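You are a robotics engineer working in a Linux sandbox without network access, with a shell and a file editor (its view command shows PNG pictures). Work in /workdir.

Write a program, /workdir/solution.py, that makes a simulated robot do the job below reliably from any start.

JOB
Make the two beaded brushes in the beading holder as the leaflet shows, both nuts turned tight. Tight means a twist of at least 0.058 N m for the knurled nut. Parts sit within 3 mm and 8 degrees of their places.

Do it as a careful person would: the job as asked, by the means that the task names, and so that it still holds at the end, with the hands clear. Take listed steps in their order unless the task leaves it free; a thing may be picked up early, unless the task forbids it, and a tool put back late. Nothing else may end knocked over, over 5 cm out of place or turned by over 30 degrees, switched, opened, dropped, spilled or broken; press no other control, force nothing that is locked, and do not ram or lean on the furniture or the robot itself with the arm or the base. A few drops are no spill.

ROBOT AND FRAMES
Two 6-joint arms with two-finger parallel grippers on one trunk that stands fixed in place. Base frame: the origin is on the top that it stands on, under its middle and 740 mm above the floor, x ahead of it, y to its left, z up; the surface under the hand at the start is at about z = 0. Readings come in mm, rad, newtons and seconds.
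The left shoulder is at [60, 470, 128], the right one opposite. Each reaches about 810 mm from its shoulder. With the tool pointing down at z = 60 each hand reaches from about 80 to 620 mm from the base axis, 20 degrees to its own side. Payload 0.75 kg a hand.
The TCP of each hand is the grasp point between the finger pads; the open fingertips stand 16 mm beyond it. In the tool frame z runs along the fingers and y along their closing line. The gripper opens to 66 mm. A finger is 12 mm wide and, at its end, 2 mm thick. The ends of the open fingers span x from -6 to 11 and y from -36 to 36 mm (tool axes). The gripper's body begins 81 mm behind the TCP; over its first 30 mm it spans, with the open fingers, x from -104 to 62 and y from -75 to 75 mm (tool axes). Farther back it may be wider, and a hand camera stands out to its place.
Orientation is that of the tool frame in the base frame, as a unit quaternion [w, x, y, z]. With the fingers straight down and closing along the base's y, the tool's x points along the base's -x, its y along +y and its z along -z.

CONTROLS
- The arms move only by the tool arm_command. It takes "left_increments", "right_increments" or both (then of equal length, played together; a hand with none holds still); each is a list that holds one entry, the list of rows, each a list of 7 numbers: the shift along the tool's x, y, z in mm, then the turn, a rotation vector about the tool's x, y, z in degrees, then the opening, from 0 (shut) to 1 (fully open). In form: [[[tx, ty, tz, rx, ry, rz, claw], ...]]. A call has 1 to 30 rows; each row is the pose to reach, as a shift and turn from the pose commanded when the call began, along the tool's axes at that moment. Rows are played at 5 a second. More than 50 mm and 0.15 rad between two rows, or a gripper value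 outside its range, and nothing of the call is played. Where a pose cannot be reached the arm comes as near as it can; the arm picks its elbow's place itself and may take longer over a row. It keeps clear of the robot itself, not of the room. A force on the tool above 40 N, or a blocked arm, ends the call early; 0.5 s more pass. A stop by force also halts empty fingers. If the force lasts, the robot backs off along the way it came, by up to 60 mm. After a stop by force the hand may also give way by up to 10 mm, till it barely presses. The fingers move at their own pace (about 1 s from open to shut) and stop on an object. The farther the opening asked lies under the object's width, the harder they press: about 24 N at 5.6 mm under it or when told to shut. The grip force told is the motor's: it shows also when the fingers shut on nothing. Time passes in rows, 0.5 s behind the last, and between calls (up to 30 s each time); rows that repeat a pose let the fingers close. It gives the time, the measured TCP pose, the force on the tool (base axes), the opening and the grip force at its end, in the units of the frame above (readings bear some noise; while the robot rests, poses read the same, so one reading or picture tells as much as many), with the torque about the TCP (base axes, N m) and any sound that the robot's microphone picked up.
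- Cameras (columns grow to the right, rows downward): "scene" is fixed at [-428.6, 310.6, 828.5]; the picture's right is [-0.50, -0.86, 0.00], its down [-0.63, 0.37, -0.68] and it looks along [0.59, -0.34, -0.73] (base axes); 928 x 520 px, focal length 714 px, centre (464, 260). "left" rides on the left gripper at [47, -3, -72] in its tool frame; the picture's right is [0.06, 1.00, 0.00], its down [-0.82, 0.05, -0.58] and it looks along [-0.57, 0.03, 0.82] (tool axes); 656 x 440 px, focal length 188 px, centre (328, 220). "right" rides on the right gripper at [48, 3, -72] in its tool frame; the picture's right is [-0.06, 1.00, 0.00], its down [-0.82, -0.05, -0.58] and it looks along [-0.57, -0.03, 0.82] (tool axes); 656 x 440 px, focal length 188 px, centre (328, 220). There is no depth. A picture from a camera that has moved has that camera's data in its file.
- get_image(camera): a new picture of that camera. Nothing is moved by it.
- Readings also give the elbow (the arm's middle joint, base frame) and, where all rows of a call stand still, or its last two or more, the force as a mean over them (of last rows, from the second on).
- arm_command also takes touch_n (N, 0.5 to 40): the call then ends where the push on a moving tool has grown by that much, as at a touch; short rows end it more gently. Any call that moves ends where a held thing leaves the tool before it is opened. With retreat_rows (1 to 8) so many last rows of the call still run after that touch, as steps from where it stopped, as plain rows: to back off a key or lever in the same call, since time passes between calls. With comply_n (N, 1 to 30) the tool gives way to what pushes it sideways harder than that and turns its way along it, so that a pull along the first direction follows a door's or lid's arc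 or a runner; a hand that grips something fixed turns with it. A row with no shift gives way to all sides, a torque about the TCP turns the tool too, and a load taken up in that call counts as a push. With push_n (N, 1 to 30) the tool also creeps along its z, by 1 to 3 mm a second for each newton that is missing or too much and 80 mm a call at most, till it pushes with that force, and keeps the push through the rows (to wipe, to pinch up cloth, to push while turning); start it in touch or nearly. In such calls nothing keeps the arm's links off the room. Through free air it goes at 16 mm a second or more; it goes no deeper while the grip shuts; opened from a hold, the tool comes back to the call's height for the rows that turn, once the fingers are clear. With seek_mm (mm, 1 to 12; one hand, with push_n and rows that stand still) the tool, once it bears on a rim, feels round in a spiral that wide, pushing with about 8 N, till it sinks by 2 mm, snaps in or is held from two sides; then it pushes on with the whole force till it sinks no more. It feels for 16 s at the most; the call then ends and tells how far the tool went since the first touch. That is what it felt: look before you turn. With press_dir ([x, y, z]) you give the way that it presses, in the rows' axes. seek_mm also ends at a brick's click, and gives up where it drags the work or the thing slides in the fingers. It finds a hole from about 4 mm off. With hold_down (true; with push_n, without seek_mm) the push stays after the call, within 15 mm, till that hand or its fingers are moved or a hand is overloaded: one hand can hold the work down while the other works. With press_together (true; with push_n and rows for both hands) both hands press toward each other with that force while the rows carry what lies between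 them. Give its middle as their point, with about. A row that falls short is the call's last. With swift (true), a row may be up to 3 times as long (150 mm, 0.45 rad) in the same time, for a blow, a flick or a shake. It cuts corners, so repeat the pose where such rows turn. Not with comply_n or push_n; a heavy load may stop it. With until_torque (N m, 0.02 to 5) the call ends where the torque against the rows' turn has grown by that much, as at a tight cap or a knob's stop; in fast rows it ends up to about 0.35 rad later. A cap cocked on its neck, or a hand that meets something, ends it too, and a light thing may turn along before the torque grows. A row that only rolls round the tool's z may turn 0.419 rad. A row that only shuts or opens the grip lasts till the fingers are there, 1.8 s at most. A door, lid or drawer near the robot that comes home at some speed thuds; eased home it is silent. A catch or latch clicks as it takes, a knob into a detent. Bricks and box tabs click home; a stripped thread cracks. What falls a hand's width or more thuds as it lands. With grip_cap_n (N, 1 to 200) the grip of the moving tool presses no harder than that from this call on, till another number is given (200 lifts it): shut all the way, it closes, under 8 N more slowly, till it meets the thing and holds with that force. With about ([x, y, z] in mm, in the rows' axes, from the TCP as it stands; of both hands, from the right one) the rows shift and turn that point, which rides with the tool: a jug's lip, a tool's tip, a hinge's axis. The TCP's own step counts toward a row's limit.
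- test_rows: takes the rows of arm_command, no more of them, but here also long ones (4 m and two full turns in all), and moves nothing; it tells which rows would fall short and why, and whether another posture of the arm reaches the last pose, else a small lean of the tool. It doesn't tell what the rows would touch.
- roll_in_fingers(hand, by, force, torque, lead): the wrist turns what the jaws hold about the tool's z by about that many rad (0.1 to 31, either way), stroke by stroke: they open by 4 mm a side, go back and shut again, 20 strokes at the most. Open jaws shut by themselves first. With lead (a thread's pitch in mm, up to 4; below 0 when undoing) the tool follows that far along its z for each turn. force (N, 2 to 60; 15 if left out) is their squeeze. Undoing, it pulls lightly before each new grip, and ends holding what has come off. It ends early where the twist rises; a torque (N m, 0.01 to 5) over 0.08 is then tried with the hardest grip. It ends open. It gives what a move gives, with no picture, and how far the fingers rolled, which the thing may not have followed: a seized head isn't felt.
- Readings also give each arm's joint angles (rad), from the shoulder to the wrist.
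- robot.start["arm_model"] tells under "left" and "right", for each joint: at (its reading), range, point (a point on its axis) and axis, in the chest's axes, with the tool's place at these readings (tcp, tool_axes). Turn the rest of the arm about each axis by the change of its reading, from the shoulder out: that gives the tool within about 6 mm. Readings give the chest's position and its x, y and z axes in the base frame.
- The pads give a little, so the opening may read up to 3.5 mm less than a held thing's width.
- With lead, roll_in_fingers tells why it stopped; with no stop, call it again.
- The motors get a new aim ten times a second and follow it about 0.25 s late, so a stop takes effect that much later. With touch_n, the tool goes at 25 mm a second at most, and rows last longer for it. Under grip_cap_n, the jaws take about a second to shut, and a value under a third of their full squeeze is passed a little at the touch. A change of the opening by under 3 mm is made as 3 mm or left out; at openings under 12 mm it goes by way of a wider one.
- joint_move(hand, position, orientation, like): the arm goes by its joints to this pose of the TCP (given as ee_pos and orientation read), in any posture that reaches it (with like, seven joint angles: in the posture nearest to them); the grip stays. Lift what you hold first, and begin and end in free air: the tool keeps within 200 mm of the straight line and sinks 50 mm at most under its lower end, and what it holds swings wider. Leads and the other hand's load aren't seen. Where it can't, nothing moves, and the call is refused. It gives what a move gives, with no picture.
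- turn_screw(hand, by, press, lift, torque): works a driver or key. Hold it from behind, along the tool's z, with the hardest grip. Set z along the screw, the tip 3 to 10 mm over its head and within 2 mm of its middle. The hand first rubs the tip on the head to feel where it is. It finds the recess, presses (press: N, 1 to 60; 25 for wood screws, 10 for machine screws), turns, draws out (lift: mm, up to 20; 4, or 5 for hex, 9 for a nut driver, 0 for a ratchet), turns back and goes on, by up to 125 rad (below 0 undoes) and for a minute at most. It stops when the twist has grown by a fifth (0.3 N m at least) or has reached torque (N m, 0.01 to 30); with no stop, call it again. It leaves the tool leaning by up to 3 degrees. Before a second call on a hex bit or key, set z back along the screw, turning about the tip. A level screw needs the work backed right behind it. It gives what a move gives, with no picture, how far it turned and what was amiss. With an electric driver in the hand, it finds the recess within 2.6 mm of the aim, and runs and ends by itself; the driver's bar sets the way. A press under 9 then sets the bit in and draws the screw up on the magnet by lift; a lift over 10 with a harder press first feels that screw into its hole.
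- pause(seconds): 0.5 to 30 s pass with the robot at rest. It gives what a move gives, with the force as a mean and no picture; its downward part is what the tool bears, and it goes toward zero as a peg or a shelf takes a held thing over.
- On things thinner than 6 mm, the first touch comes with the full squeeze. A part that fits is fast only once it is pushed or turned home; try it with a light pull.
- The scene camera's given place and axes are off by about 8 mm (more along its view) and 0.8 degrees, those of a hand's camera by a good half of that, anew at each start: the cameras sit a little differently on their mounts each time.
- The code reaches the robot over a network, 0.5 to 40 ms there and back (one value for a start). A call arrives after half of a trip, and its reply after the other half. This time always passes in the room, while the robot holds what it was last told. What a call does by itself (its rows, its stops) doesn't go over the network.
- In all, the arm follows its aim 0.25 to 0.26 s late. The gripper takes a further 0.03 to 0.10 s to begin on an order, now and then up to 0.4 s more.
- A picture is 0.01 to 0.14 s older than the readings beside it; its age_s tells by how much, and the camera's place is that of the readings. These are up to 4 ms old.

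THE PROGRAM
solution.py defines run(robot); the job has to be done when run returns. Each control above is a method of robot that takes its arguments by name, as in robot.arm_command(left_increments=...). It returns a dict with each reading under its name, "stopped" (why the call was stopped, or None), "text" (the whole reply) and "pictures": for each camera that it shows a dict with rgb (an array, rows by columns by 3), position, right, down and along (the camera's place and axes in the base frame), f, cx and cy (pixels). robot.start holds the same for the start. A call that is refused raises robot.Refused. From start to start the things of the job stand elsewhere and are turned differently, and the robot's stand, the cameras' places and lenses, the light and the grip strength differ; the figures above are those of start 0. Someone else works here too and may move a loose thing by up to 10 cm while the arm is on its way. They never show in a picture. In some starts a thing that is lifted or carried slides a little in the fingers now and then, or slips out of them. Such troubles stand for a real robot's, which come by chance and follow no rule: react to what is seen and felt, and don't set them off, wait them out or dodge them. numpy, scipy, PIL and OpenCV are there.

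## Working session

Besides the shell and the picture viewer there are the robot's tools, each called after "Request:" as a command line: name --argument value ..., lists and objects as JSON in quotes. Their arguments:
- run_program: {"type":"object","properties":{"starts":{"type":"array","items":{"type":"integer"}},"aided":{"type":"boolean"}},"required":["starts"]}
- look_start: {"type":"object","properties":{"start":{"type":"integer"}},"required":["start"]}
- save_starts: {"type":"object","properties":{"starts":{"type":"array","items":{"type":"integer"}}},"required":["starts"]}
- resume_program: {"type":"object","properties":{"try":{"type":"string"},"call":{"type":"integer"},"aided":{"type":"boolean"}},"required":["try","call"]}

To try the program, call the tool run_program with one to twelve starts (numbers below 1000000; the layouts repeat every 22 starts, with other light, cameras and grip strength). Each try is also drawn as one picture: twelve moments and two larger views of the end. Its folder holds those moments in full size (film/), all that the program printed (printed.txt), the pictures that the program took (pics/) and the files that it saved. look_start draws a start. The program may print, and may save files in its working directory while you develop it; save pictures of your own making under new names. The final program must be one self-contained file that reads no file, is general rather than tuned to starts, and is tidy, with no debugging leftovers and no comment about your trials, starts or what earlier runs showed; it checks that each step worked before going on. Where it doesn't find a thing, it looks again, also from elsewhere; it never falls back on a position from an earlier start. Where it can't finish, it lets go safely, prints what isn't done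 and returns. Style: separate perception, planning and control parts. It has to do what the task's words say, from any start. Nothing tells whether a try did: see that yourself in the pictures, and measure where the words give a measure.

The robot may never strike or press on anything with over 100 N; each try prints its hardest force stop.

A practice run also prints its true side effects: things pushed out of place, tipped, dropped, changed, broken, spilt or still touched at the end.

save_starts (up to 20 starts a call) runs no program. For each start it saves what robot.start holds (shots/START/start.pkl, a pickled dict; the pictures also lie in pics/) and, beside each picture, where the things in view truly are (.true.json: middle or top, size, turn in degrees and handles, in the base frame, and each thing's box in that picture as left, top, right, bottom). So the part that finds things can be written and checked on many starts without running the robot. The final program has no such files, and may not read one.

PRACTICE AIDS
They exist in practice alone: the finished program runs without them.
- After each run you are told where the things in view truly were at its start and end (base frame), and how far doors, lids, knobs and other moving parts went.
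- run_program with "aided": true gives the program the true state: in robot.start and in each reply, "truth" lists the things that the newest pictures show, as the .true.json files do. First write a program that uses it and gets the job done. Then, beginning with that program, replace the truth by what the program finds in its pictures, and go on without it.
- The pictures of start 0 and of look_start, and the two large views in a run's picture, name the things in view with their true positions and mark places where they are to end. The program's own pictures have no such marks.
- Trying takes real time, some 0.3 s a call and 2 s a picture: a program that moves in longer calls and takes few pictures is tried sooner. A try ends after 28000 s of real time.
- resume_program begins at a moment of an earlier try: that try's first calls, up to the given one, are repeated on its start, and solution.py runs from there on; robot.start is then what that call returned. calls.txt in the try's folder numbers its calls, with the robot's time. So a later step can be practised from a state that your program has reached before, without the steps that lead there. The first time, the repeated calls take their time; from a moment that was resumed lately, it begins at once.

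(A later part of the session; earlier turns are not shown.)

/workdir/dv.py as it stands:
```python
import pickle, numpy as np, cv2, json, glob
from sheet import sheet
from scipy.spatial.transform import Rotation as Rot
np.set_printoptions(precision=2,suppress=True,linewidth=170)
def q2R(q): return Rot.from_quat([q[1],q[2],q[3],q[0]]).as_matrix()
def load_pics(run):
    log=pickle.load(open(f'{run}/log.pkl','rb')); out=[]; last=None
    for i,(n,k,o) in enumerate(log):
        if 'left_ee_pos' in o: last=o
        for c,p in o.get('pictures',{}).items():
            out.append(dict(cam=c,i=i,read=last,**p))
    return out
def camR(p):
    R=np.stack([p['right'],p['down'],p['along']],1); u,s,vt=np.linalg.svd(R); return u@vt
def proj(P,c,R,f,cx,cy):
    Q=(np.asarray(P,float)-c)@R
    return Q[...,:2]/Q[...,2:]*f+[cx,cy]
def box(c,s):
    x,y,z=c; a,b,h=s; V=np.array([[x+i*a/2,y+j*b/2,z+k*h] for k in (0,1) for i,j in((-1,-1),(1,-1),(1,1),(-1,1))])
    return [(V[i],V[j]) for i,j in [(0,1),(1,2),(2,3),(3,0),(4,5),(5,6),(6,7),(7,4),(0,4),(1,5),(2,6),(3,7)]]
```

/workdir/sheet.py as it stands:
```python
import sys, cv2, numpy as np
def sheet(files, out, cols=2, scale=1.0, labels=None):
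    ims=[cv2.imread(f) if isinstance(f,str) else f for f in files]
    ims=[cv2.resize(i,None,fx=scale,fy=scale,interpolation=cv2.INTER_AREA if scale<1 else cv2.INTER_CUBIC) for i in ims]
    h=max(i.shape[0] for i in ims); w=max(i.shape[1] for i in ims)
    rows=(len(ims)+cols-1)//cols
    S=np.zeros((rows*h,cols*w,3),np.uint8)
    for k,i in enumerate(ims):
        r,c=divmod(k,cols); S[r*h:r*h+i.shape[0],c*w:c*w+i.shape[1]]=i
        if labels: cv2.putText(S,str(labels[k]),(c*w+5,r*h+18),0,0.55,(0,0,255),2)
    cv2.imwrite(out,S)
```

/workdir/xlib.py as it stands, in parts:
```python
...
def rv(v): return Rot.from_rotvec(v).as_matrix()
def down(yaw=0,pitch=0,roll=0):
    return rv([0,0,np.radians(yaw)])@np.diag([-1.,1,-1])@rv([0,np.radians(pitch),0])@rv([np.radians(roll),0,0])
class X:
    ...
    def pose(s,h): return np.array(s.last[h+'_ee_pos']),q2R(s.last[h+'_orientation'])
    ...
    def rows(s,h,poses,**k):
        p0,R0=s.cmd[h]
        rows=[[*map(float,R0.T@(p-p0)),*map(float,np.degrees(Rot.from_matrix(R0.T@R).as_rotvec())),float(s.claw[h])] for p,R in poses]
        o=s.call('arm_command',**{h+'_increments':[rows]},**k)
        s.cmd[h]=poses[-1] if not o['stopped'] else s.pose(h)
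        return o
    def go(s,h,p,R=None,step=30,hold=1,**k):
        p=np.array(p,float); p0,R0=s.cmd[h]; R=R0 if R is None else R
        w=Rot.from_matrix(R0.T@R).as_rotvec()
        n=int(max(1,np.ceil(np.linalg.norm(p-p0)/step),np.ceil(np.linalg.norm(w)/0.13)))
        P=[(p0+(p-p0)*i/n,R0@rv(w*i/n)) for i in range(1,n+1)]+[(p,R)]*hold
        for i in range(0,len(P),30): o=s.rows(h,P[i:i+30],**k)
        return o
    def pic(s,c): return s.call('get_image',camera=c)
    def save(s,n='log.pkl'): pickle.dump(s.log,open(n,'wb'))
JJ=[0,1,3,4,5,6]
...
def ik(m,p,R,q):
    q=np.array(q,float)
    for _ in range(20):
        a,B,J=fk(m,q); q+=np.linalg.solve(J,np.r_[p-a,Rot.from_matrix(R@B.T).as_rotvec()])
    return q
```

```bash
cd /workdir; python3 -c "
from dv import *
np.set_printoptions(precision=1)
O=pickle.load(open(sorted(glob.glob('runs/*/out.pkl'))[-1],'rb'))
for h in ('left','right'):
  V=[o for o in O if o['h']==h]; q0=V[0]['qc']; print(h,q0)
  for o in V[:: 1 if h=='left' else 2]: print(o['tag'],round(o['t'],1),'q',(o['qe']-q0)*1000,'e',(o['qc']-o['qe'])*1000,'dp',o['p']-o['pc'],o['F'])
"
```

```text
left [ 1.4  0.5  1.1  0.   1.5 -0.2]
jm 4.3 q [ 1.1 17.6  4.4 -4.2 -2.6  4.1] e [ -1.1 -17.6  -4.4   4.2   2.6  -4.1] dp [ 0.3  0.  -9.9] [1.3, -6.2, 2.6]
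pause 6.9 q [ 1.7 18.9  3.2 -4.8  0.   4.7] e [ -1.7 -18.9  -3.2   4.8  -0.   -4.7] dp [  0.1   0.2 -10.2] [0.9, -3.4, 2.0]
0 7.6 q [ 1.6 18.5  4.2 -4.8 -0.6  4.6] e [ -1.6 -18.5  -4.2   4.8   0.6  -4.6] dp [  0.1   0.3 -10.3] [0.7, -2.7, 1.2]
1 8.3 q [ 2.2 18.3  4.6 -4.8 -0.7  5.2] e [  0.8 -15.3  -7.6   7.8   3.7  -2.2] dp [ 1.8  0.9 -9.7] [0.6, -2.6, 1.8]
2 9.1 q [ 2.8 19.6  2.5  4.6  3.5  5.5] e [  3.2 -13.6  -8.5   1.4   2.5   0.5] dp [ 1.6  1.3 -9.2] [-1.1, 2.7, -1.4]
3 9.8 q [ 6.3 18.9  3.   4.7  3.7  8.9] e [  2.7  -9.9 -12.    4.3   5.3   0.1] dp [ 1.9  1.6 -8.4] [-0.7, 5.3, -2.0]
4 10.5 q [11.6 17.9  5.2  4.9  2.4 14.2] e [  0.4  -5.9 -17.2   7.1   9.6  -2.2] dp [ 1.3  1.9 -8. ] [2.1, -3.9, 2.5]
5 11.2 q [12.8 18.2  4.8 13.2  4.2 15.2] e [  2.2  -3.2 -19.8   1.8  10.8  -0.2] dp [ 1.   2.2 -7.5] [-2.2, 7.2, -2.7]
6 12.0 q [17.8 21.4 -5.3 13.3 18.3 20.2] e [  0.2  -3.4 -12.7   4.7  -0.3  -2.2] dp [ 0.5  2.8 -5.4] [-2.3, 10.5, -3.5]
7 12.7 q [22.  22.7 -5.  11.8 17.8 24.5] e [ -1.   -1.7 -16.    9.2   3.2  -3.5] dp [ 0.8  2.9 -5.6] [-1.6, 9.6, -2.0]
8 13.4 q [21.6 22.2 -2.2 23.5 14.9 25.1] e [  2.4   1.8 -21.8   0.5   9.1  -1.1] dp [ 0.7  3.  -5.6] [-1.3, 8.2, -2.3]
8 14.1 q [21.6 23.  -3.5 23.5 15.4 25.2] e [  2.4   1.  -20.5   0.5   8.6  -1.2] dp [ 0.7  2.8 -5.6] [-0.8, 8.0, -2.4]
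7 14.9 q [21.7 23.4 -4.2 23.5 15.6 25.2] e [ -0.7  -2.4 -16.8  -2.5   5.4  -4.2] dp [-1.3  2.2 -6.2] [-1.9, 8.6, -2.4]
6 15.6 q [21.5 25.  -7.9 19.  18.3 23.9] e [ -3.5  -7.  -10.1  -1.   -0.3  -5.9] dp [-2.3  1.6 -6.4] [-1.7, 7.2, -0.4]
5 16.3 q [17.4 24.5 -8.7 18.9 19.7 19.7] e [-2.4 -9.5 -6.3 -3.9 -4.7 -4.7] dp [-2.3  1.6 -6.5] [-2.7, 9.5, -2.1]
4 17.1 q [14.5 26.3 -6.8 14.4  9.4 16.9] e [ -2.5 -14.3  -5.2  -2.4   2.6  -4.9] dp [-1.7 -0.1 -8.5] [0.4, -4.6, 2.2]
3 17.8 q [ 9.8 24.9 -4.2 14.2  8.3 12.2] e [ -0.8 -15.9  -4.8  -5.2   0.7  -3.2] dp [-1.5  0.1 -9.2] [-0.4, 0.7, 0.6]
2 18.6 q [ 6.8 25.2 -4.8  8.  10.1  9.4] e [ -0.8 -19.2  -1.2  -2.   -4.1  -3.4] dp [-0.9  0.4 -9.8] [-0.7, 5.6, -1.6]
1 19.3 q [ 6.3 26.7 -6.9  5.2 10.2  8.9] e [ -3.3 -23.7   3.9  -2.2  -7.2  -5.9] dp [ -2.   -0.4 -10.4] [0.4, -5.4, 1.9]
0 20.1 q [ 4.3 26.5 -5.9  1.3  7.2  7.1] e [ -4.3 -26.5   5.9  -1.3  -7.2  -7.1] dp [ -2.2  -1.  -11.2] [2.0, -7.4, 2.4]
-1 20.8 q [-0.3 25.6 -3.8  1.2  5.9  2.4] e [ -2.7 -28.6   6.8  -4.2  -8.9  -5.4] dp [ -2.   -0.9 -12. ] [0.5, -3.6, 0.8]
-2 21.5 q [-5.5 25.2 12.  -0.7 -8.3 -2.7] e [ -0.5 -31.2  -6.   -5.3   2.3  -3.3] dp [ -1.3  -0.2 -17. ] [0.9, -8.9, 2.5]
-3 22.2 q [ -7.2  25.4  11.2 -10.7  -8.6  -3.8] e [ -1.8 -34.4  -2.2   1.7  -0.4  -5.2] dp [ -0.5  -0.4 -17.5] [2.1, -7.0, 1.6]
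-4 23.0 q [ -9.5  24.8  11.9 -10.8  -8.7  -6.2] e [ -2.5 -36.8   0.1  -1.2  -3.3  -5.8] dp [ -1.3  -0.6 -18. ] [0.4, -3.3, -0.6]
-5 23.7 q [-12.7  24.7  12.4 -11.9 -10.8  -9.3] e [ -2.3 -39.7   2.6  -3.1  -4.2  -5.7] dp [ -1.5  -1.1 -18.7] [2.0, -10.9, 2.4]
-6 24.4 q [-14.9  24.   18.7 -19.2 -16.7 -12.4] e [ -3.1 -42.   -0.7   1.2  -1.3  -5.6] dp [ -1.1  -0.9 -20.7] [2.9, -11.8, 1.7]
-7 25.2 q [-18.2  22.6  20.3 -19.3 -17.  -15.6] e [ -2.8 -43.6   0.7  -1.7  -4.   -5.4] dp [ -1.6  -0.9 -21.1] [1.4, -11.4, 2.1]
-8 25.9 q [-22.1  22.4  19.7 -19.4 -16.2 -19.6] e [ -1.9 -46.4   4.3  -4.6  -7.8  -4.4] dp [ -1.6  -1.  -21.4] [0.7, -7.0, -0.6]
-8 26.6 q [-23.3  21.3  21.1 -17.7 -17.6 -20.8] e [ -0.7 -45.3   2.9  -6.3  -6.4  -3.2] dp [ -1.4  -0.9 -21.3] [1.0, -8.1, 0.5]
-6 27.3 q [-21.6  21.3  21.1 -17.7 -17.6 -19.2] e [  3.6 -39.3  -3.1  -0.3  -0.4   1.2] dp [  1.7   0.2 -20.1] [2.3, -8.7, 1.1]
-4 28.2 q [-15.5  20.9  19.5 -14.3 -10.3 -11.9] e [  3.5 -32.9  -7.5   2.3  -1.7  -0.1] dp [  1.9   1.6 -18.3] [-2.0, 3.2, -4.8]
-2 28.9 q [ -7.1  21.   17.3 -11.3  -7.5  -3.7] e [  1.1 -27.  -11.3   5.3   1.5  -2.3] dp [  1.2   1.8 -16.5] [-1.1, 5.2, -4.6]
0 29.6 q [-1.4 20.1 17.7 -6.7 -7.4  1.7] e [  1.4 -20.1 -17.7   6.7   7.4  -1.7] dp [  1.6   2.2 -15.1] [-0.5, 2.7, -1.8]
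2 30.4 q [ 1.  20.1  9.7  4.5  2.9  3.6] e [  5.  -14.1 -15.7   1.5   3.1   2.4] dp [  2.2   2.9 -11.6] [-1.1, 7.3, -3.6]
4 31.3 q [10.6 17.8  6.2  9.8  5.5 13.1] e [  1.4  -5.8 -18.2   2.2   6.5  -1.1] dp [ 0.6  2.6 -8.2] [-3.4, 9.7, -1.8]
6 32.0 q [15.5 21.3 -3.5 13.8 13.9 17.9] e [  2.5  -3.3 -14.5   4.2   4.1   0.1] dp [ 1.6  2.5 -5.9] [-1.1, 9.0, -2.1]
8 32.7 q [21.3 28.3 -7.1 21.2 17.6 23.5] e [  2.7  -4.3 -16.9   2.8   6.4   0.5] dp [ 1.4  2.5 -7.1] [-2.2, 9.8, -3.6]
8 33.5 q [21.8 29.3 -8.8 21.3 18.3 24. ] e [  2.2  -5.3 -15.2   2.7   5.7  -0. ] dp [ 1.2  2.2 -7.1] [-1.4, 9.4, -3.3]
8 34.2 q [21.8 29.7 -9.8 21.3 18.9 24.1] e [  2.2  -5.7 -14.2   2.7   5.1  -0.1] dp [ 1.2  2.1 -7. ] [-1.3, 9.6, -2.7]
0 34.9 q [ 2.2 32.1  6.3  3.3 -0.2  4.8] e [ -2.2 -32.1  -6.3  -3.3   0.2  -4.8] dp [ -1.8   0.2 -17.6] [1.8, -9.5, 2.2]
0 35.6 q [ 2.6 31.2  8.6  0.6 -2.   5.4] e [ -2.6 -31.2  -8.6  -0.6   2.   -5.4] dp [ -1.5   0.4 -17.8] [0.5, -6.4, 0.3]
-8 36.5 q [-21.3  23.2  18.6 -22.1 -16.6 -17.2] e [ -2.7 -47.2   5.4  -1.9  -7.4  -6.8] dp [ -1.4  -1.3 -21.5] [1.9, -11.3, 1.9]
-8 37.2 q [-22.4  21.4  22.4 -24.9 -19.2 -18.1] e [ -1.6 -45.4   1.6   0.9  -4.8  -5.9] dp [ -0.4  -0.7 -21.7] [2.4, -11.4, 1.6]
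0 37.9 q [-3.6 20.3 18.8 -2.9 -6.4 -0.6] e [  3.6 -20.3 -18.8   2.9   6.4   0.6] dp [  1.8   2.7 -15.5] [-1.6, 6.9, -2.5]
0 38.6 q [-2.8 22.2 14.7 -3.5 -1.5  0.2] e [  2.8 -22.2 -14.7   3.5   1.5  -0.2] dp [  1.5   2.7 -15.2] [-1.2, 5.7, -3.2]
right [ 1.3  0.1  1.6 -0.   1.4 -0.3]
jm 46.6 q [ 2.2  2.5 -4.4 -1.5  7.3  3.9] e [-2.2 -2.5  4.4  1.5 -7.3 -3.9] dp [-0.6 -0.1  0.3] [0.0, 1.1, 3.4]
0 49.9 q [ 1.   3.1  1.6 -0.5  2.4  3.9] e [-1.  -3.1 -1.6  0.5 -2.4 -3.9] dp [-0.5 -0.7 -1.7] [0.9, 1.1, 2.7]
2 51.4 q [ 3.  10.6  1.2  5.5  5.8  3.4] e [ 3.  -4.6 -7.2  0.5  0.2  2.6] dp [ 0.8 -2.  -3.9] [-0.3, -3.8, 0.2]
4 52.9 q [10.8 11.6  1.3  5.7  4.7  9.7] e [  1.2   0.4 -13.3   6.3   7.3   2.3] dp [ 1.1 -2.4 -3.7] [-1.6, -5.7, -1.5]
6 54.3 q [16.5 18.3 -5.2 12.7 12.1 14.1] e [  1.5  -0.3 -12.8   5.3   5.9   3.9] dp [ 1.  -2.5 -3.9] [-0.8, -5.6, -1.3]
8 55.8 q [20.7 23.8 -7.3 22.4 17.  13.5] e [  3.3   0.2 -16.7   1.6   7.   10.5] dp [ 0.9 -3.2 -4.8] [-1.0, -6.2, -1.8]
7 57.2 q [21.  22.7 -6.2 23.2 14.3 15. ] e [  0.   -1.7 -14.8  -2.2   6.7   6. ] dp [-1.  -2.3 -5. ] [-1.2, -5.9, -1.5]
5 58.7 q [ 17.6  24.7 -10.4  16.8  17.7  14.4] e [-2.6 -9.7 -4.6 -1.8 -2.7  0.6] dp [-1.7 -1.1 -5.1] [0.4, -0.2, 1.4]
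3 60.1 q [11.9 25.4 -7.7  8.3 12.2 10.2] e [ -2.9 -16.4  -1.3   0.7  -3.2  -1.2] dp [-1.1 -0.3 -6.8] [0.5, 5.0, 2.8]
1 61.6 q [ 4.5 24.1 -4.9  8.1 10.8  5.7] e [ -1.5 -21.1   1.9  -5.1  -7.8  -2.7] dp [-1.7 -0.  -7.7] [-0.3, 3.7, 2.0]
-1 63.1 q [-1.9 24.6  0.5  0.6  4.4  0.8] e [ -1.1 -27.6   2.5  -3.6  -7.4  -3.8] dp [ -1.1   0.2 -10.1] [2.1, 6.5, 2.1]
-3 64.5 q [-6.2 22.9  9.4 -7.9 -5.  -4.5] e [ -2.8 -31.9  -0.4  -1.1  -4.   -4.5] dp [ -1.3   0.3 -12.6] [1.6, 9.0, 0.9]
-5 66.0 q [-13.5  23.5   9.9  -9.9  -5.3 -11.4] e [ -1.5 -38.5   5.1  -5.1  -9.7  -3.6] dp [ -1.4   0.8 -13.6] [1.4, 6.8, 0.7]
-7 67.5 q [-17.8  15.8  21.  -17.7 -18.3 -16.7] e [ -3.2 -36.8   0.   -3.3  -2.7  -4.3] dp [ -1.7   1.  -14.4] [1.7, 6.4, 0.0]
-8 69.0 q [-21.   16.2  20.1 -22.3 -17.7 -16.1] e [ -3.  -40.2   3.9  -1.7  -6.3  -7.9] dp [ -1.2   1.3 -14.6] [1.6, 7.3, -0.3]
-4 70.4 q [-15.8  14.2  21.7 -11.3 -18.5 -13.3] e [  3.8 -26.2  -9.7  -0.7   6.5   1.3] dp [  1.1  -0.9 -13.1] [1.3, 2.0, -2.6]
0 71.9 q [-1.  14.3 16.7 -3.5 -8.5 -3.1] e [  1.  -14.3 -16.7   3.5   8.5   3.1] dp [  0.4  -2.5 -10.5] [0.2, -4.2, -3.3]
4 73.3 q [ 8.2 15.1  0.4 11.5  8.   8.7] e [  3.8  -3.1 -12.4   0.5   4.    3.3] dp [ 0.9 -2.7 -4.8] [-2.1, -7.5, -2.9]
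8 74.8 q [20.8 20.5 -6.  20.4 15.5 16.9] e [  3.2   3.5 -18.    3.6   8.5   7.1] dp [ 1.2 -3.4 -3.9] [-1.6, -8.2, -1.6]
8 76.2 q [ 22.4  24.5 -10.8  20.4  16.2  15.6] e [  1.6  -0.5 -13.2   3.6   7.8   8.4] dp [ 0.9 -2.1 -4.1] [-1.7, -7.4, -2.4]
0 77.7 q [ 2.8 23.2  1.7  1.5  1.9  2.5] e [ -2.8 -23.2  -1.7  -1.5  -1.9  -2.5] dp [-1.4  0.2 -9.6] [0.9, 4.4, 0.1]
-8 79.3 q [-24.4  13.3  19.6 -24.4 -18.  -27.6] e [  0.4 -37.3   4.4   0.4  -6.    3.6] dp [  0.5   0.9 -13.3] [1.7, 7.7, 0.3]
0 80.7 q [-5.9 12.9 12.1  0.8 -7.1 -7.5] e [  5.9 -12.9 -12.1  -0.8   7.1   7.5] dp [ 1.7 -1.9 -8.6] [-0.5, -4.9, -3.2]
```

```bash
cd /workdir; python3 -c "import matplotlib" ; cat > plot.py <<'E'
import numpy as np, cv2
def plot(series,W=620,H=330,title=''):
    im=np.full((H,W,3),255,np.uint8); X=np.concatenate([np.asarray(s[0],float) for s in series]); Y=np.concatenate([np.asarray(s[1],float) for s in series])
    x0,x1,y0,y1=X.min(),X.max()+1e-9,Y.min(),Y.max()+1e-9
    f=lambda x,y:np.int32(np.stack([45+(np.asarray(x)-x0)/(x1-x0)*(W-55),H-20-(np.asarray(y)-y0)/(y1-y0)*(H-40)],-1))
    def ticks(a,b):
        s=10**np.floor(np.log10((b-a)/2)); s*=2 if (b-a)/s>10 else 1
        return np.arange(np.ceil(a/s)*s,b,s)
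    for t in ticks(y0,y1): cv2.line(im,f(x0,t),f(x1,t),(225,)*3); cv2.putText(im,f'{t:.3g}',(2,f(x0,t)[1]+4),0,.4,(0,0,0))
    for t in ticks(x0,x1): cv2.line(im,f(t,y0),f(t,y1),(225,)*3); cv2.putText(im,f'{t:.3g}',(f(t,y0)[0]-8,H-5),0,.4,(0,0,0))
    for s,c in zip(series,[(255,0,0),(0,0,255),(0,160,0),(200,0,200),(0,160,200),(0,0,0)]*9):
        P=f(s[0],s[1])
        if len(s)<3: cv2.polylines(im,[P],False,c,1,cv2.LINE_AA)
        for p in P: cv2.circle(im,p,2,c,-1)
    cv2.putText(im,title,(60,14),0,.5,(0,0,0)); return im
E
python3 -c "
from dv import *; from plot import plot
O=pickle.load(open(sorted(glob.glob('runs/*/out.pkl'))[-1],'rb'))
ims=[]
V=[o for o in O if o['h']=='left']; q0=V[0]['qc']
qc=np.array([o['qc']-q0 for o in V])*1e3; q=np.array([o['q']-q0 for o in V])*1e3; t=np.arange(len(V))
for j in range(6): ims.append(plot([(t,qc[:,j]),(t,q[:,j])],title=str(j)))
sheet(ims,'v/a.png',3)
"
```

```text
Traceback (most recent call last):
  File "<string>", line 1, in <module>
    import matplotlib
ModuleNotFoundError: No module named 'matplotlib'
```

View /workdir/v/a.png

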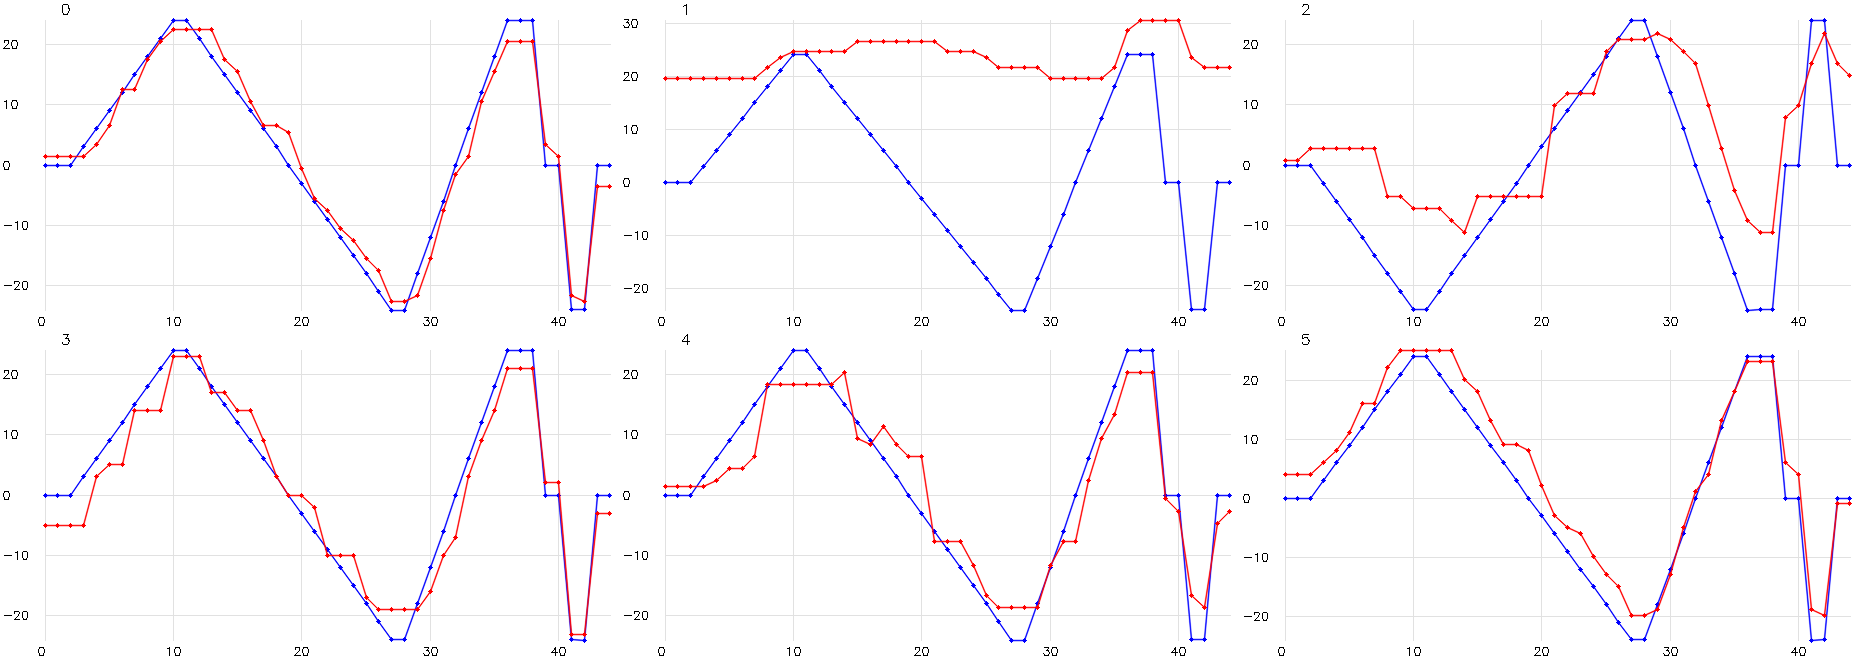

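```bash
cd /workdir; cat > exp3.py <<'E'
def run(robot):
    x=X(robot); out=[]
    for h,p,R in (('left',[165,-8,170],down(-90)),):
        m=robot.start['arm_model'][h]; p=np.array(p,float)
        def rec(tag):
            q=np.array(x.last[h+'_joint angles'])[JJ]
            out.append(dict(h=h,tag=tag,qc=ik(m,*x.cmd[h],q),q=q,qe=ik(m,*x.pose(h),q),p=x.pose(h)[0],pc=x.cmd[h][0],F=x.last[h+'_wrist_force'],M=x.last[h+'_moment'],t=x.last['clock']))
        for mode in range(4):
            x.go(h,[p[0],p[1],220],R); x.go(h,p,R,step=10)
            for k in range(20):
                w=rv([0,0,(-1)**k*.012*(mode%2)])
                x.rows(h,[(p+[0,0,-k*1.],R@w)] if mode<2 else [(p+[0,0,-k*3.],R@w)]); rec(mode)
        for mode in (4,5):
            x.go(h,[p[0],p[1],220],R); x.go(h,p,R,step=10)
            for k,(a,b) in enumerate([(v,0) for v in (0,.5,1,1.5,2,2.5,3,3.5,4,3,2,1,0,-1,-2,-3)]+[(-3,v) for v in (0,.5,1,1.5,2,2.5,3,3.5,4,3,2,1,0,-1,-2,-3,-4,-5)]):
                w=rv([0,0,(-1)**k*.012*(mode%2)])
                x.rows(h,[(p+[a,b,0],R@w)]); rec(mode)
    pickle.dump(out,open('out.pkl','wb')); x.save()
E
cat xlib.py exp3.py > solution.py
```

```text
(no output)
```

Request:
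run_program --starts '[4]'

```text
start 4: the program ran to its end; ended at 129 s after 160 calls; force stops 0; side effects: none; picture: runs/007_start4/film.png
truly, at the start (base frame, mm): pink blush brush middle [172.0, -247.0, 26.0], turned -90.0 degrees; pink round bead middle [283.0, 10.0, 9.0], turned -121.0 degrees; gold disc bead middle [91.0, 50.0, 5.0], turned 17.0 degrees; white cube bead middle [52.0, 95.0, 8.0], turned 8.0 degrees; purple barrel bead middle [183.0, 460.0, 10.0], turned -50.0 degrees; brown contour brush middle [172.0, -323.0, 26.0], turned -90.0 degrees; teal cube bead middle [77.0, 339.0, 8.0], turned 15.0 degrees; yellow barrel bead middle [357.0, 323.0, 10.0], turned -167.0 degrees; silver disc bead middle [89.0, -165.0, 5.0], turned -179.0 degrees; blue round bead middle [283.0, 228.0, 9.0], turned 132.0 degrees; knurled nut middle [38.0, -128.0, 9.0], turned -166.0 degrees; knurled nut middle [297.0, -231.0, 9.0], turned 19.0 degrees; notebook middle [625.0, -620.0, 7.0], turned -95.0 degrees; red round bead middle [136.0, 225.0, 17.0], turned -90.0 degrees; green cube bead middle [194.0, 171.0, 16.0], turned -90.0 degrees; leaflet middle [447.0, 58.0, 133.0], turned -80.0 degrees
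truly, at the end (base frame, mm): pink blush brush middle [172.0, -247.0, 26.0], turned -90.0 degrees; pink round bead middle [283.0, 10.0, 9.0], turned -121.0 degrees; gold disc bead middle [91.0, 50.0, 5.0], turned 17.0 degrees; white cube bead middle [52.0, 95.0, 8.0], turned 8.0 degrees; purple barrel bead middle [183.0, 460.0, 10.0], turned -50.0 degrees; brown contour brush middle [172.0, -323.0, 26.0], turned -90.0 degrees; teal cube bead middle [77.0, 339.0, 8.0], turned 15.0 degrees; yellow barrel bead middle [357.0, 323.0, 10.0], turned -167.0 degrees; silver disc bead middle [89.0, -165.0, 5.0], turned -179.0 degrees; blue round bead middle [283.0, 228.0, 9.0], turned 132.0 degrees; knurled nut middle [38.0, -128.0, 9.0], turned -166.0 degrees; knurled nut middle [297.0, -231.0, 9.0], turned 19.0 degrees; green cube bead middle [194.0, 171.0, 16.0], turned -90.0 degrees; red round bead middle [136.0, 225.0, 17.0], turned -90.0 degrees; leaflet middle [447.0, 58.0, 133.0], turned -80.0 degrees; notebook middle [625.0, -620.0, 7.0], turned -95.0 degrees
```

```bash
cd /workdir; python3 -c "
from dv import *; from plot import plot
O=pickle.load(open(sorted(glob.glob('runs/*/out.pkl'))[-1],'rb'))
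ims=[]
for mode in range(6):
  V=[o for o in O if o['tag']==mode]; t=np.arange(len(V))
  d=np.array([o['p']-o['pc'] for o in V]); e=np.array([o['qc']-o['q'] for o in V])*1e3; p=np.array([o['p']-V[0]['pc'] for o in V]);pc=np.array([o['pc']-V[0]['pc'] for o in V])
  ims+=[plot([(t,d[:,j]) for j in range(3)] if mode<4 else [(t,p[:,j]) for j in range(3)]+[(t,pc[:,j]) for j in range(2)],W=480,H=300,title=f'{mode} pos err xyz'),plot([(t,e[:,j]) for j in range(5)],W=480,H=300,title='joint e')]
sheet(ims,'v/a.png',4)
"
```

```text
(no output)
```

View /workdir/v/a.png

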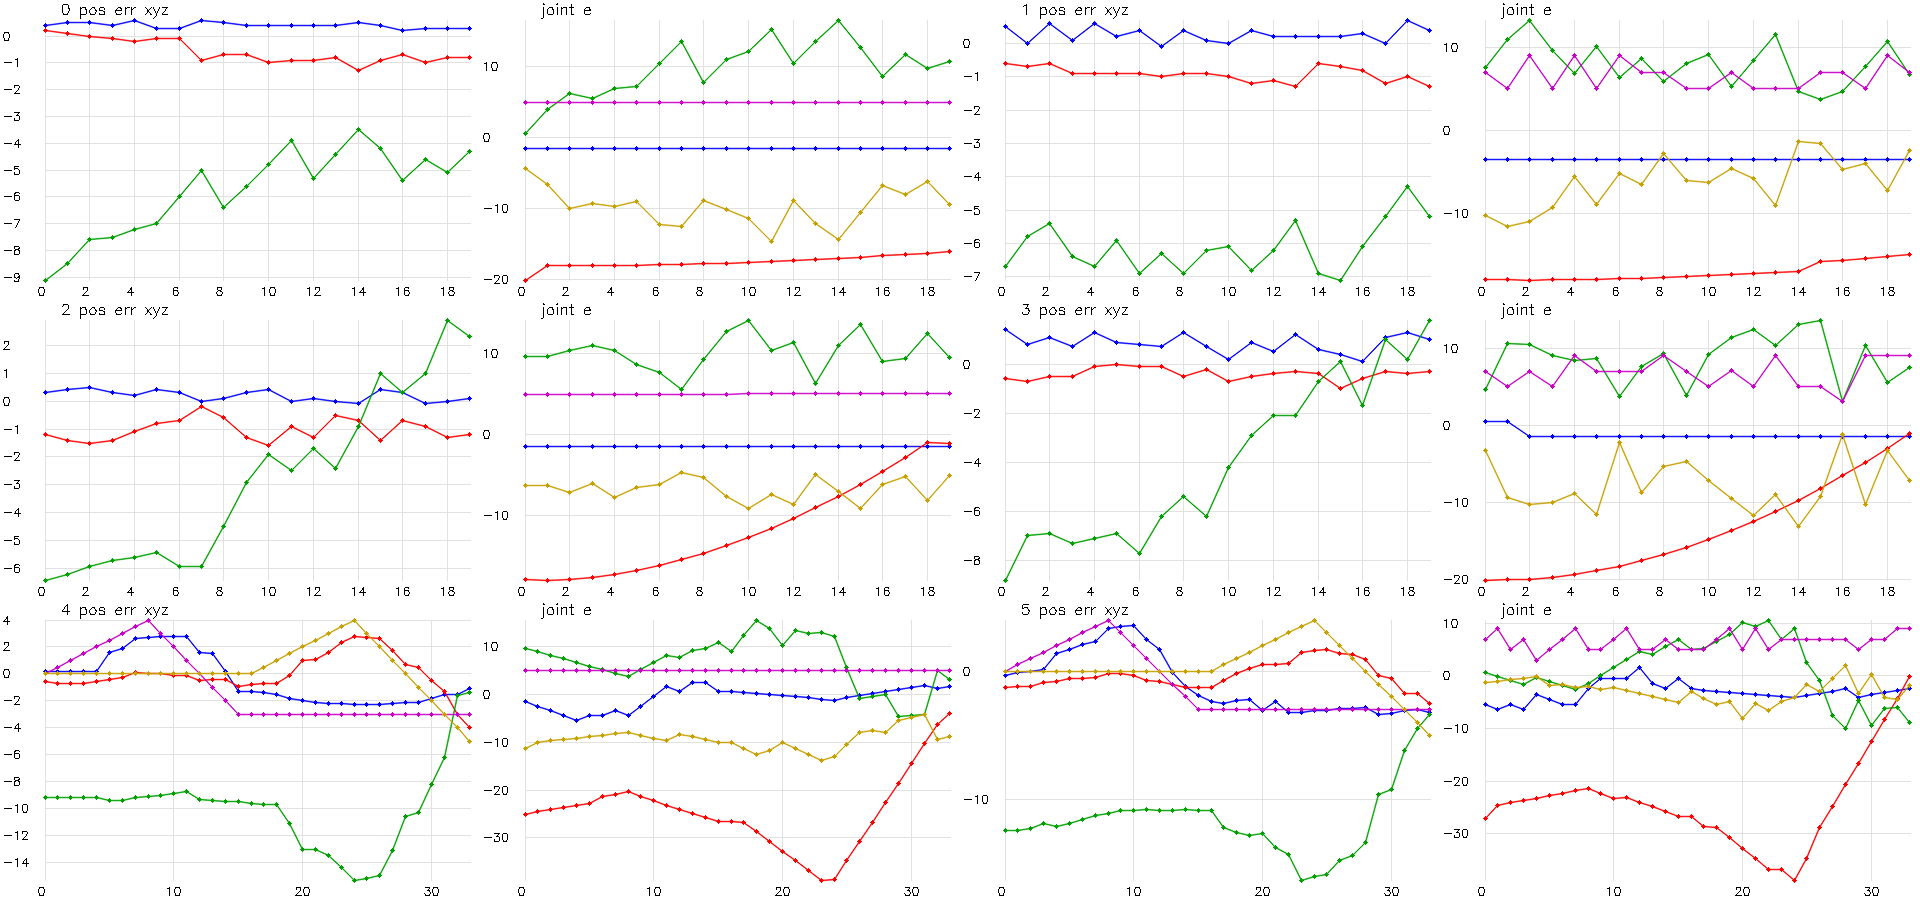

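```bash
cd /workdir; df -h . | tail -1; cat > exp4.py <<'E'
def run(robot):
    x=X(robot)
    x.go('left',[220,170,230],down(0))
    x.go('right',[220,-200,260],down(90)); x.go('right',[220,-60,330],down(90,-55),hold=3)
    for y in (0,-45,-90,-180):
        x.go('left',[220,170,230],down(y),hold=2); x.pic('right')
    x.claw['left']=.3; x.go('left',[220,170,230],down(-90),hold=4); x.pic('right'); x.claw['left']=1
    x.go('left',[220,300,250],down(0))
    x.go('right',[220,-200,260],down(90)); x.go('right',[200,-200,120],down(110,-35),hold=3); x.pic('right')
    x.go('right',[260,-250,260],down(0))
    for y in (140,40):
        x.go('left',[330,y+40,170],down(0)); x.go('left',[345,y,95],down(10,-20),hold=2); x.pic('left')
    x.go('left',[300,200,200],down(0))
    for p in ((283,228),(357,323),(183,460)):
        x.go('left',[p[0],p[1],80],down(0)); x.go('left',[p[0],p[1],35],down(0),hold=2); x.pic('left'); x.go('left',[p[0],p[1],80],down(0))
    x.go('left',[200,200,200],down(-90))
    res=[]
    for z in (20,150):
      for yaw in (-180,-135,-90,-45,0):
        for ang in (0,45,90):
            lo,hi=30,200
            for _ in range(6):
                r=(lo+hi)/2; p0,R0=x.cmd['left']; u=np.array([np.cos(np.radians(ang)),np.sin(np.radians(ang)),0])
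                P=[(np.array([200,200,200.]),down((yaw-90)/2)),(np.array([100,200,200.]),down(yaw)),(u*200*[.8,1,0]+[0,40,z],down(yaw)),(u*r+[0,0,z],down(yaw))]
                rows=[[*map(float,R0.T@(p-p0)),*map(float,np.degrees(Rot.from_matrix(R0.T@R).as_rotvec())),1.] for p,R in P]
                t=robot.test_rows(left_increments=[rows])['text']
                if 'row' in t and 'short' in t: lo=r; why=t
                else: hi=r; ok=t
            res.append((z,yaw,ang,hi,why,ok))
    pickle.dump(res,open('out.pkl','wb'))
    x.save()
E
cat xlib.py exp4.py > solution.py
```

```text
/dev/vda        252G  1.8G   80G   3% /
```

Request:
run_program --starts '[4]'

```text
start 4: the program ran to its end; ended at 60 s after 218 calls; force stops 0; side effects: none; picture: runs/008_start4/film.png
truly, at the start (base frame, mm): pink blush brush middle [172.0, -247.0, 26.0], turned -90.0 degrees; pink round bead middle [283.0, 10.0, 9.0], turned -121.0 degrees; gold disc bead middle [91.0, 50.0, 5.0], turned 17.0 degrees; white cube bead middle [52.0, 95.0, 8.0], turned 8.0 degrees; purple barrel bead middle [183.0, 460.0, 10.0], turned -50.0 degrees; brown contour brush middle [172.0, -323.0, 26.0], turned -90.0 degrees; teal cube bead middle [77.0, 339.0, 8.0], turned 15.0 degrees; yellow barrel bead middle [357.0, 323.0, 10.0], turned -167.0 degrees; silver disc bead middle [89.0, -165.0, 5.0], turned -179.0 degrees; blue round bead middle [283.0, 228.0, 9.0], turned 132.0 degrees; knurled nut middle [38.0, -128.0, 9.0], turned -166.0 degrees; knurled nut middle [297.0, -231.0, 9.0], turned 19.0 degrees; notebook middle [625.0, -620.0, 7.0], turned -95.0 degrees; red round bead middle [136.0, 225.0, 17.0], turned -90.0 degrees; green cube bead middle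 [194.0, 171.0, 16.0], turned -90.0 degrees; leaflet middle [447.0, 58.0, 133.0], turned -80.0 degrees
truly, at the end (base frame, mm): pink blush brush middle [172.0, -247.0, 26.0], turned -90.0 degrees; pink round bead middle [283.0, 10.0, 9.0], turned -121.0 degrees; gold disc bead middle [91.0, 50.0, 5.0], turned 17.0 degrees; white cube bead middle [52.0, 95.0, 8.0], turned 8.0 degrees; purple barrel bead middle [183.0, 460.0, 10.0], turned -50.0 degrees; brown contour brush middle [172.0, -323.0, 26.0], turned -90.0 degrees; teal cube bead middle [77.0, 339.0, 8.0], turned 15.0 degrees; silver disc bead middle [89.0, -165.0, 5.0], turned -179.0 degrees; blue round bead middle [283.0, 228.0, 9.0], turned 132.0 degrees; knurled nut middle [38.0, -128.0, 9.0], turned -166.0 degrees; knurled nut middle [297.0, -231.0, 9.0], turned 19.0 degrees; green cube bead middle [194.0, 171.0, 16.0], turned -90.0 degrees; red round bead middle [136.0, 225.0, 17.0], turned -90.0 degrees; leaflet middle [460.0, 67.0, 133.0], turned -84.0 degrees
```

```bash
cd /workdir; python3 -c "
from dv import *
O=pickle.load(open(sorted(glob.glob('runs/*/out.pkl'))[-1],'rb'))
for o in O: print(o[:3],round(o[3]),o[4][28:100])
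print(O[0][5])
P=load_pics('runs/008_start4')[3:]
sheet([p['rgb'][:,:,::-1] for p in P[:9]],'v/a.png',3)
"
```

```text
(20, -180, 0) 104 row 4 (row 4: the arm would meet the robot's body; short by 6.0 mm and 0
(20, -180, 45) 72 row 4 (row 4: the arm would meet the robot's body; short by 6.0 mm and 0
(20, -180, 90) 96 row 4 (row 4: the arm would meet the robot's body; short by 3.0 mm and 0
(20, -135, 0) 72 row 4 (row 4: the arm would meet the robot's body; short by 5.0 mm and 0
(20, -135, 45) 115 row 4 (row 4: the arm would meet the robot's body; short by 3.0 mm and 0
(20, -135, 90) 94 row 4 (row 4: the arm would meet the robot's body; short by 3.0 mm and 0
(20, -90, 0) 86 row 4 (row 4: the arm would meet the robot's body; short by 7.0 mm and 0
(20, -90, 45) 75 row 4 (row 4: the arm would meet the robot's body; short by 4.0 mm and 0
(20, -90, 90) 128 row 4 (row 4: the arm would meet the robot's body; short by 5.0 mm and 0
(20, -45, 0) 78 row 4 (row 4: the arm would meet the robot's body; short by 6.0 mm and 0
(20, -45, 45) 88 row 4 (row 4: the arm would meet the robot's body; short by 4.0 mm and 0
(20, -45, 90) 83 row 4 (row 4: the arm would meet the robot's body; short by 4.0 mm and 0
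(20, 0, 0) 65 row 4 (row 4: the arm would meet the robot's body; short by 4.0 mm and 0
(20, 0, 45) 80 row 4 (row 4: the arm would meet the robot's body; short by 4.0 mm and 0
(20, 0, 90) 94 row 4 (row 4: the arm would meet the robot's body; short by 5.0 mm and 0
(150, -180, 0) 62 row 4 (row 4: the arm would meet the robot's body; short by 4.0 mm and 0
(150, -180, 45) 59 row 4 (row 4: the arm would meet the robot's body; short by 5.0 mm and 0
(150, -180, 90) 43 row 4 (row 4: the arm would meet the robot's body; short by 5.0 mm and 0
(150, -135, 0) 33 row 4 (row 4: the arm would meet the robot's body; short by 5.0 mm and 0
(150, -135, 45) 46 row 4 (row 4: the arm would meet the robot's body; short by 23.0 mm and 
(150, -135, 90) 110 row 4 (row 4: the arm would meet the robot's body; short by 6.0 mm and 0
(150, -90, 0) 35 row 4 (row 4: the arm would meet the robot's body; short by 5.0 mm and 0
(150, -90, 45) 46 row 4 (row 4: the arm would meet the robot's body; short by 4.0 mm and 0
(150, -90, 90) 46 row 4 (row 4: the arm would meet the robot's body; short by 3.0 mm and 0
(150, -45, 0) 33 row 4 (row 4: the arm would meet the robot's body; short by 3.0 mm and 0
(150, -45, 45) 43 row 4 (row 4: the arm would meet the robot's body; short by 6.0 mm and 0
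(150, -45, 90) 75 row 4 (row 4: the arm would meet the robot's body; short by 5.0 mm and 0
(150, 0, 0) 33 row 4 (row 4: the arm would meet the robot's body; short by 5.0 mm and 0
(150, 0, 45) 33 row 4 (row 4: the arm would meet the robot's body; short by 5.0 mm and 0
(150, 0, 90) 43 row 4 (row 4: the arm would meet the robot's body; short by 5.0 mm and 0
every row is in reach
```

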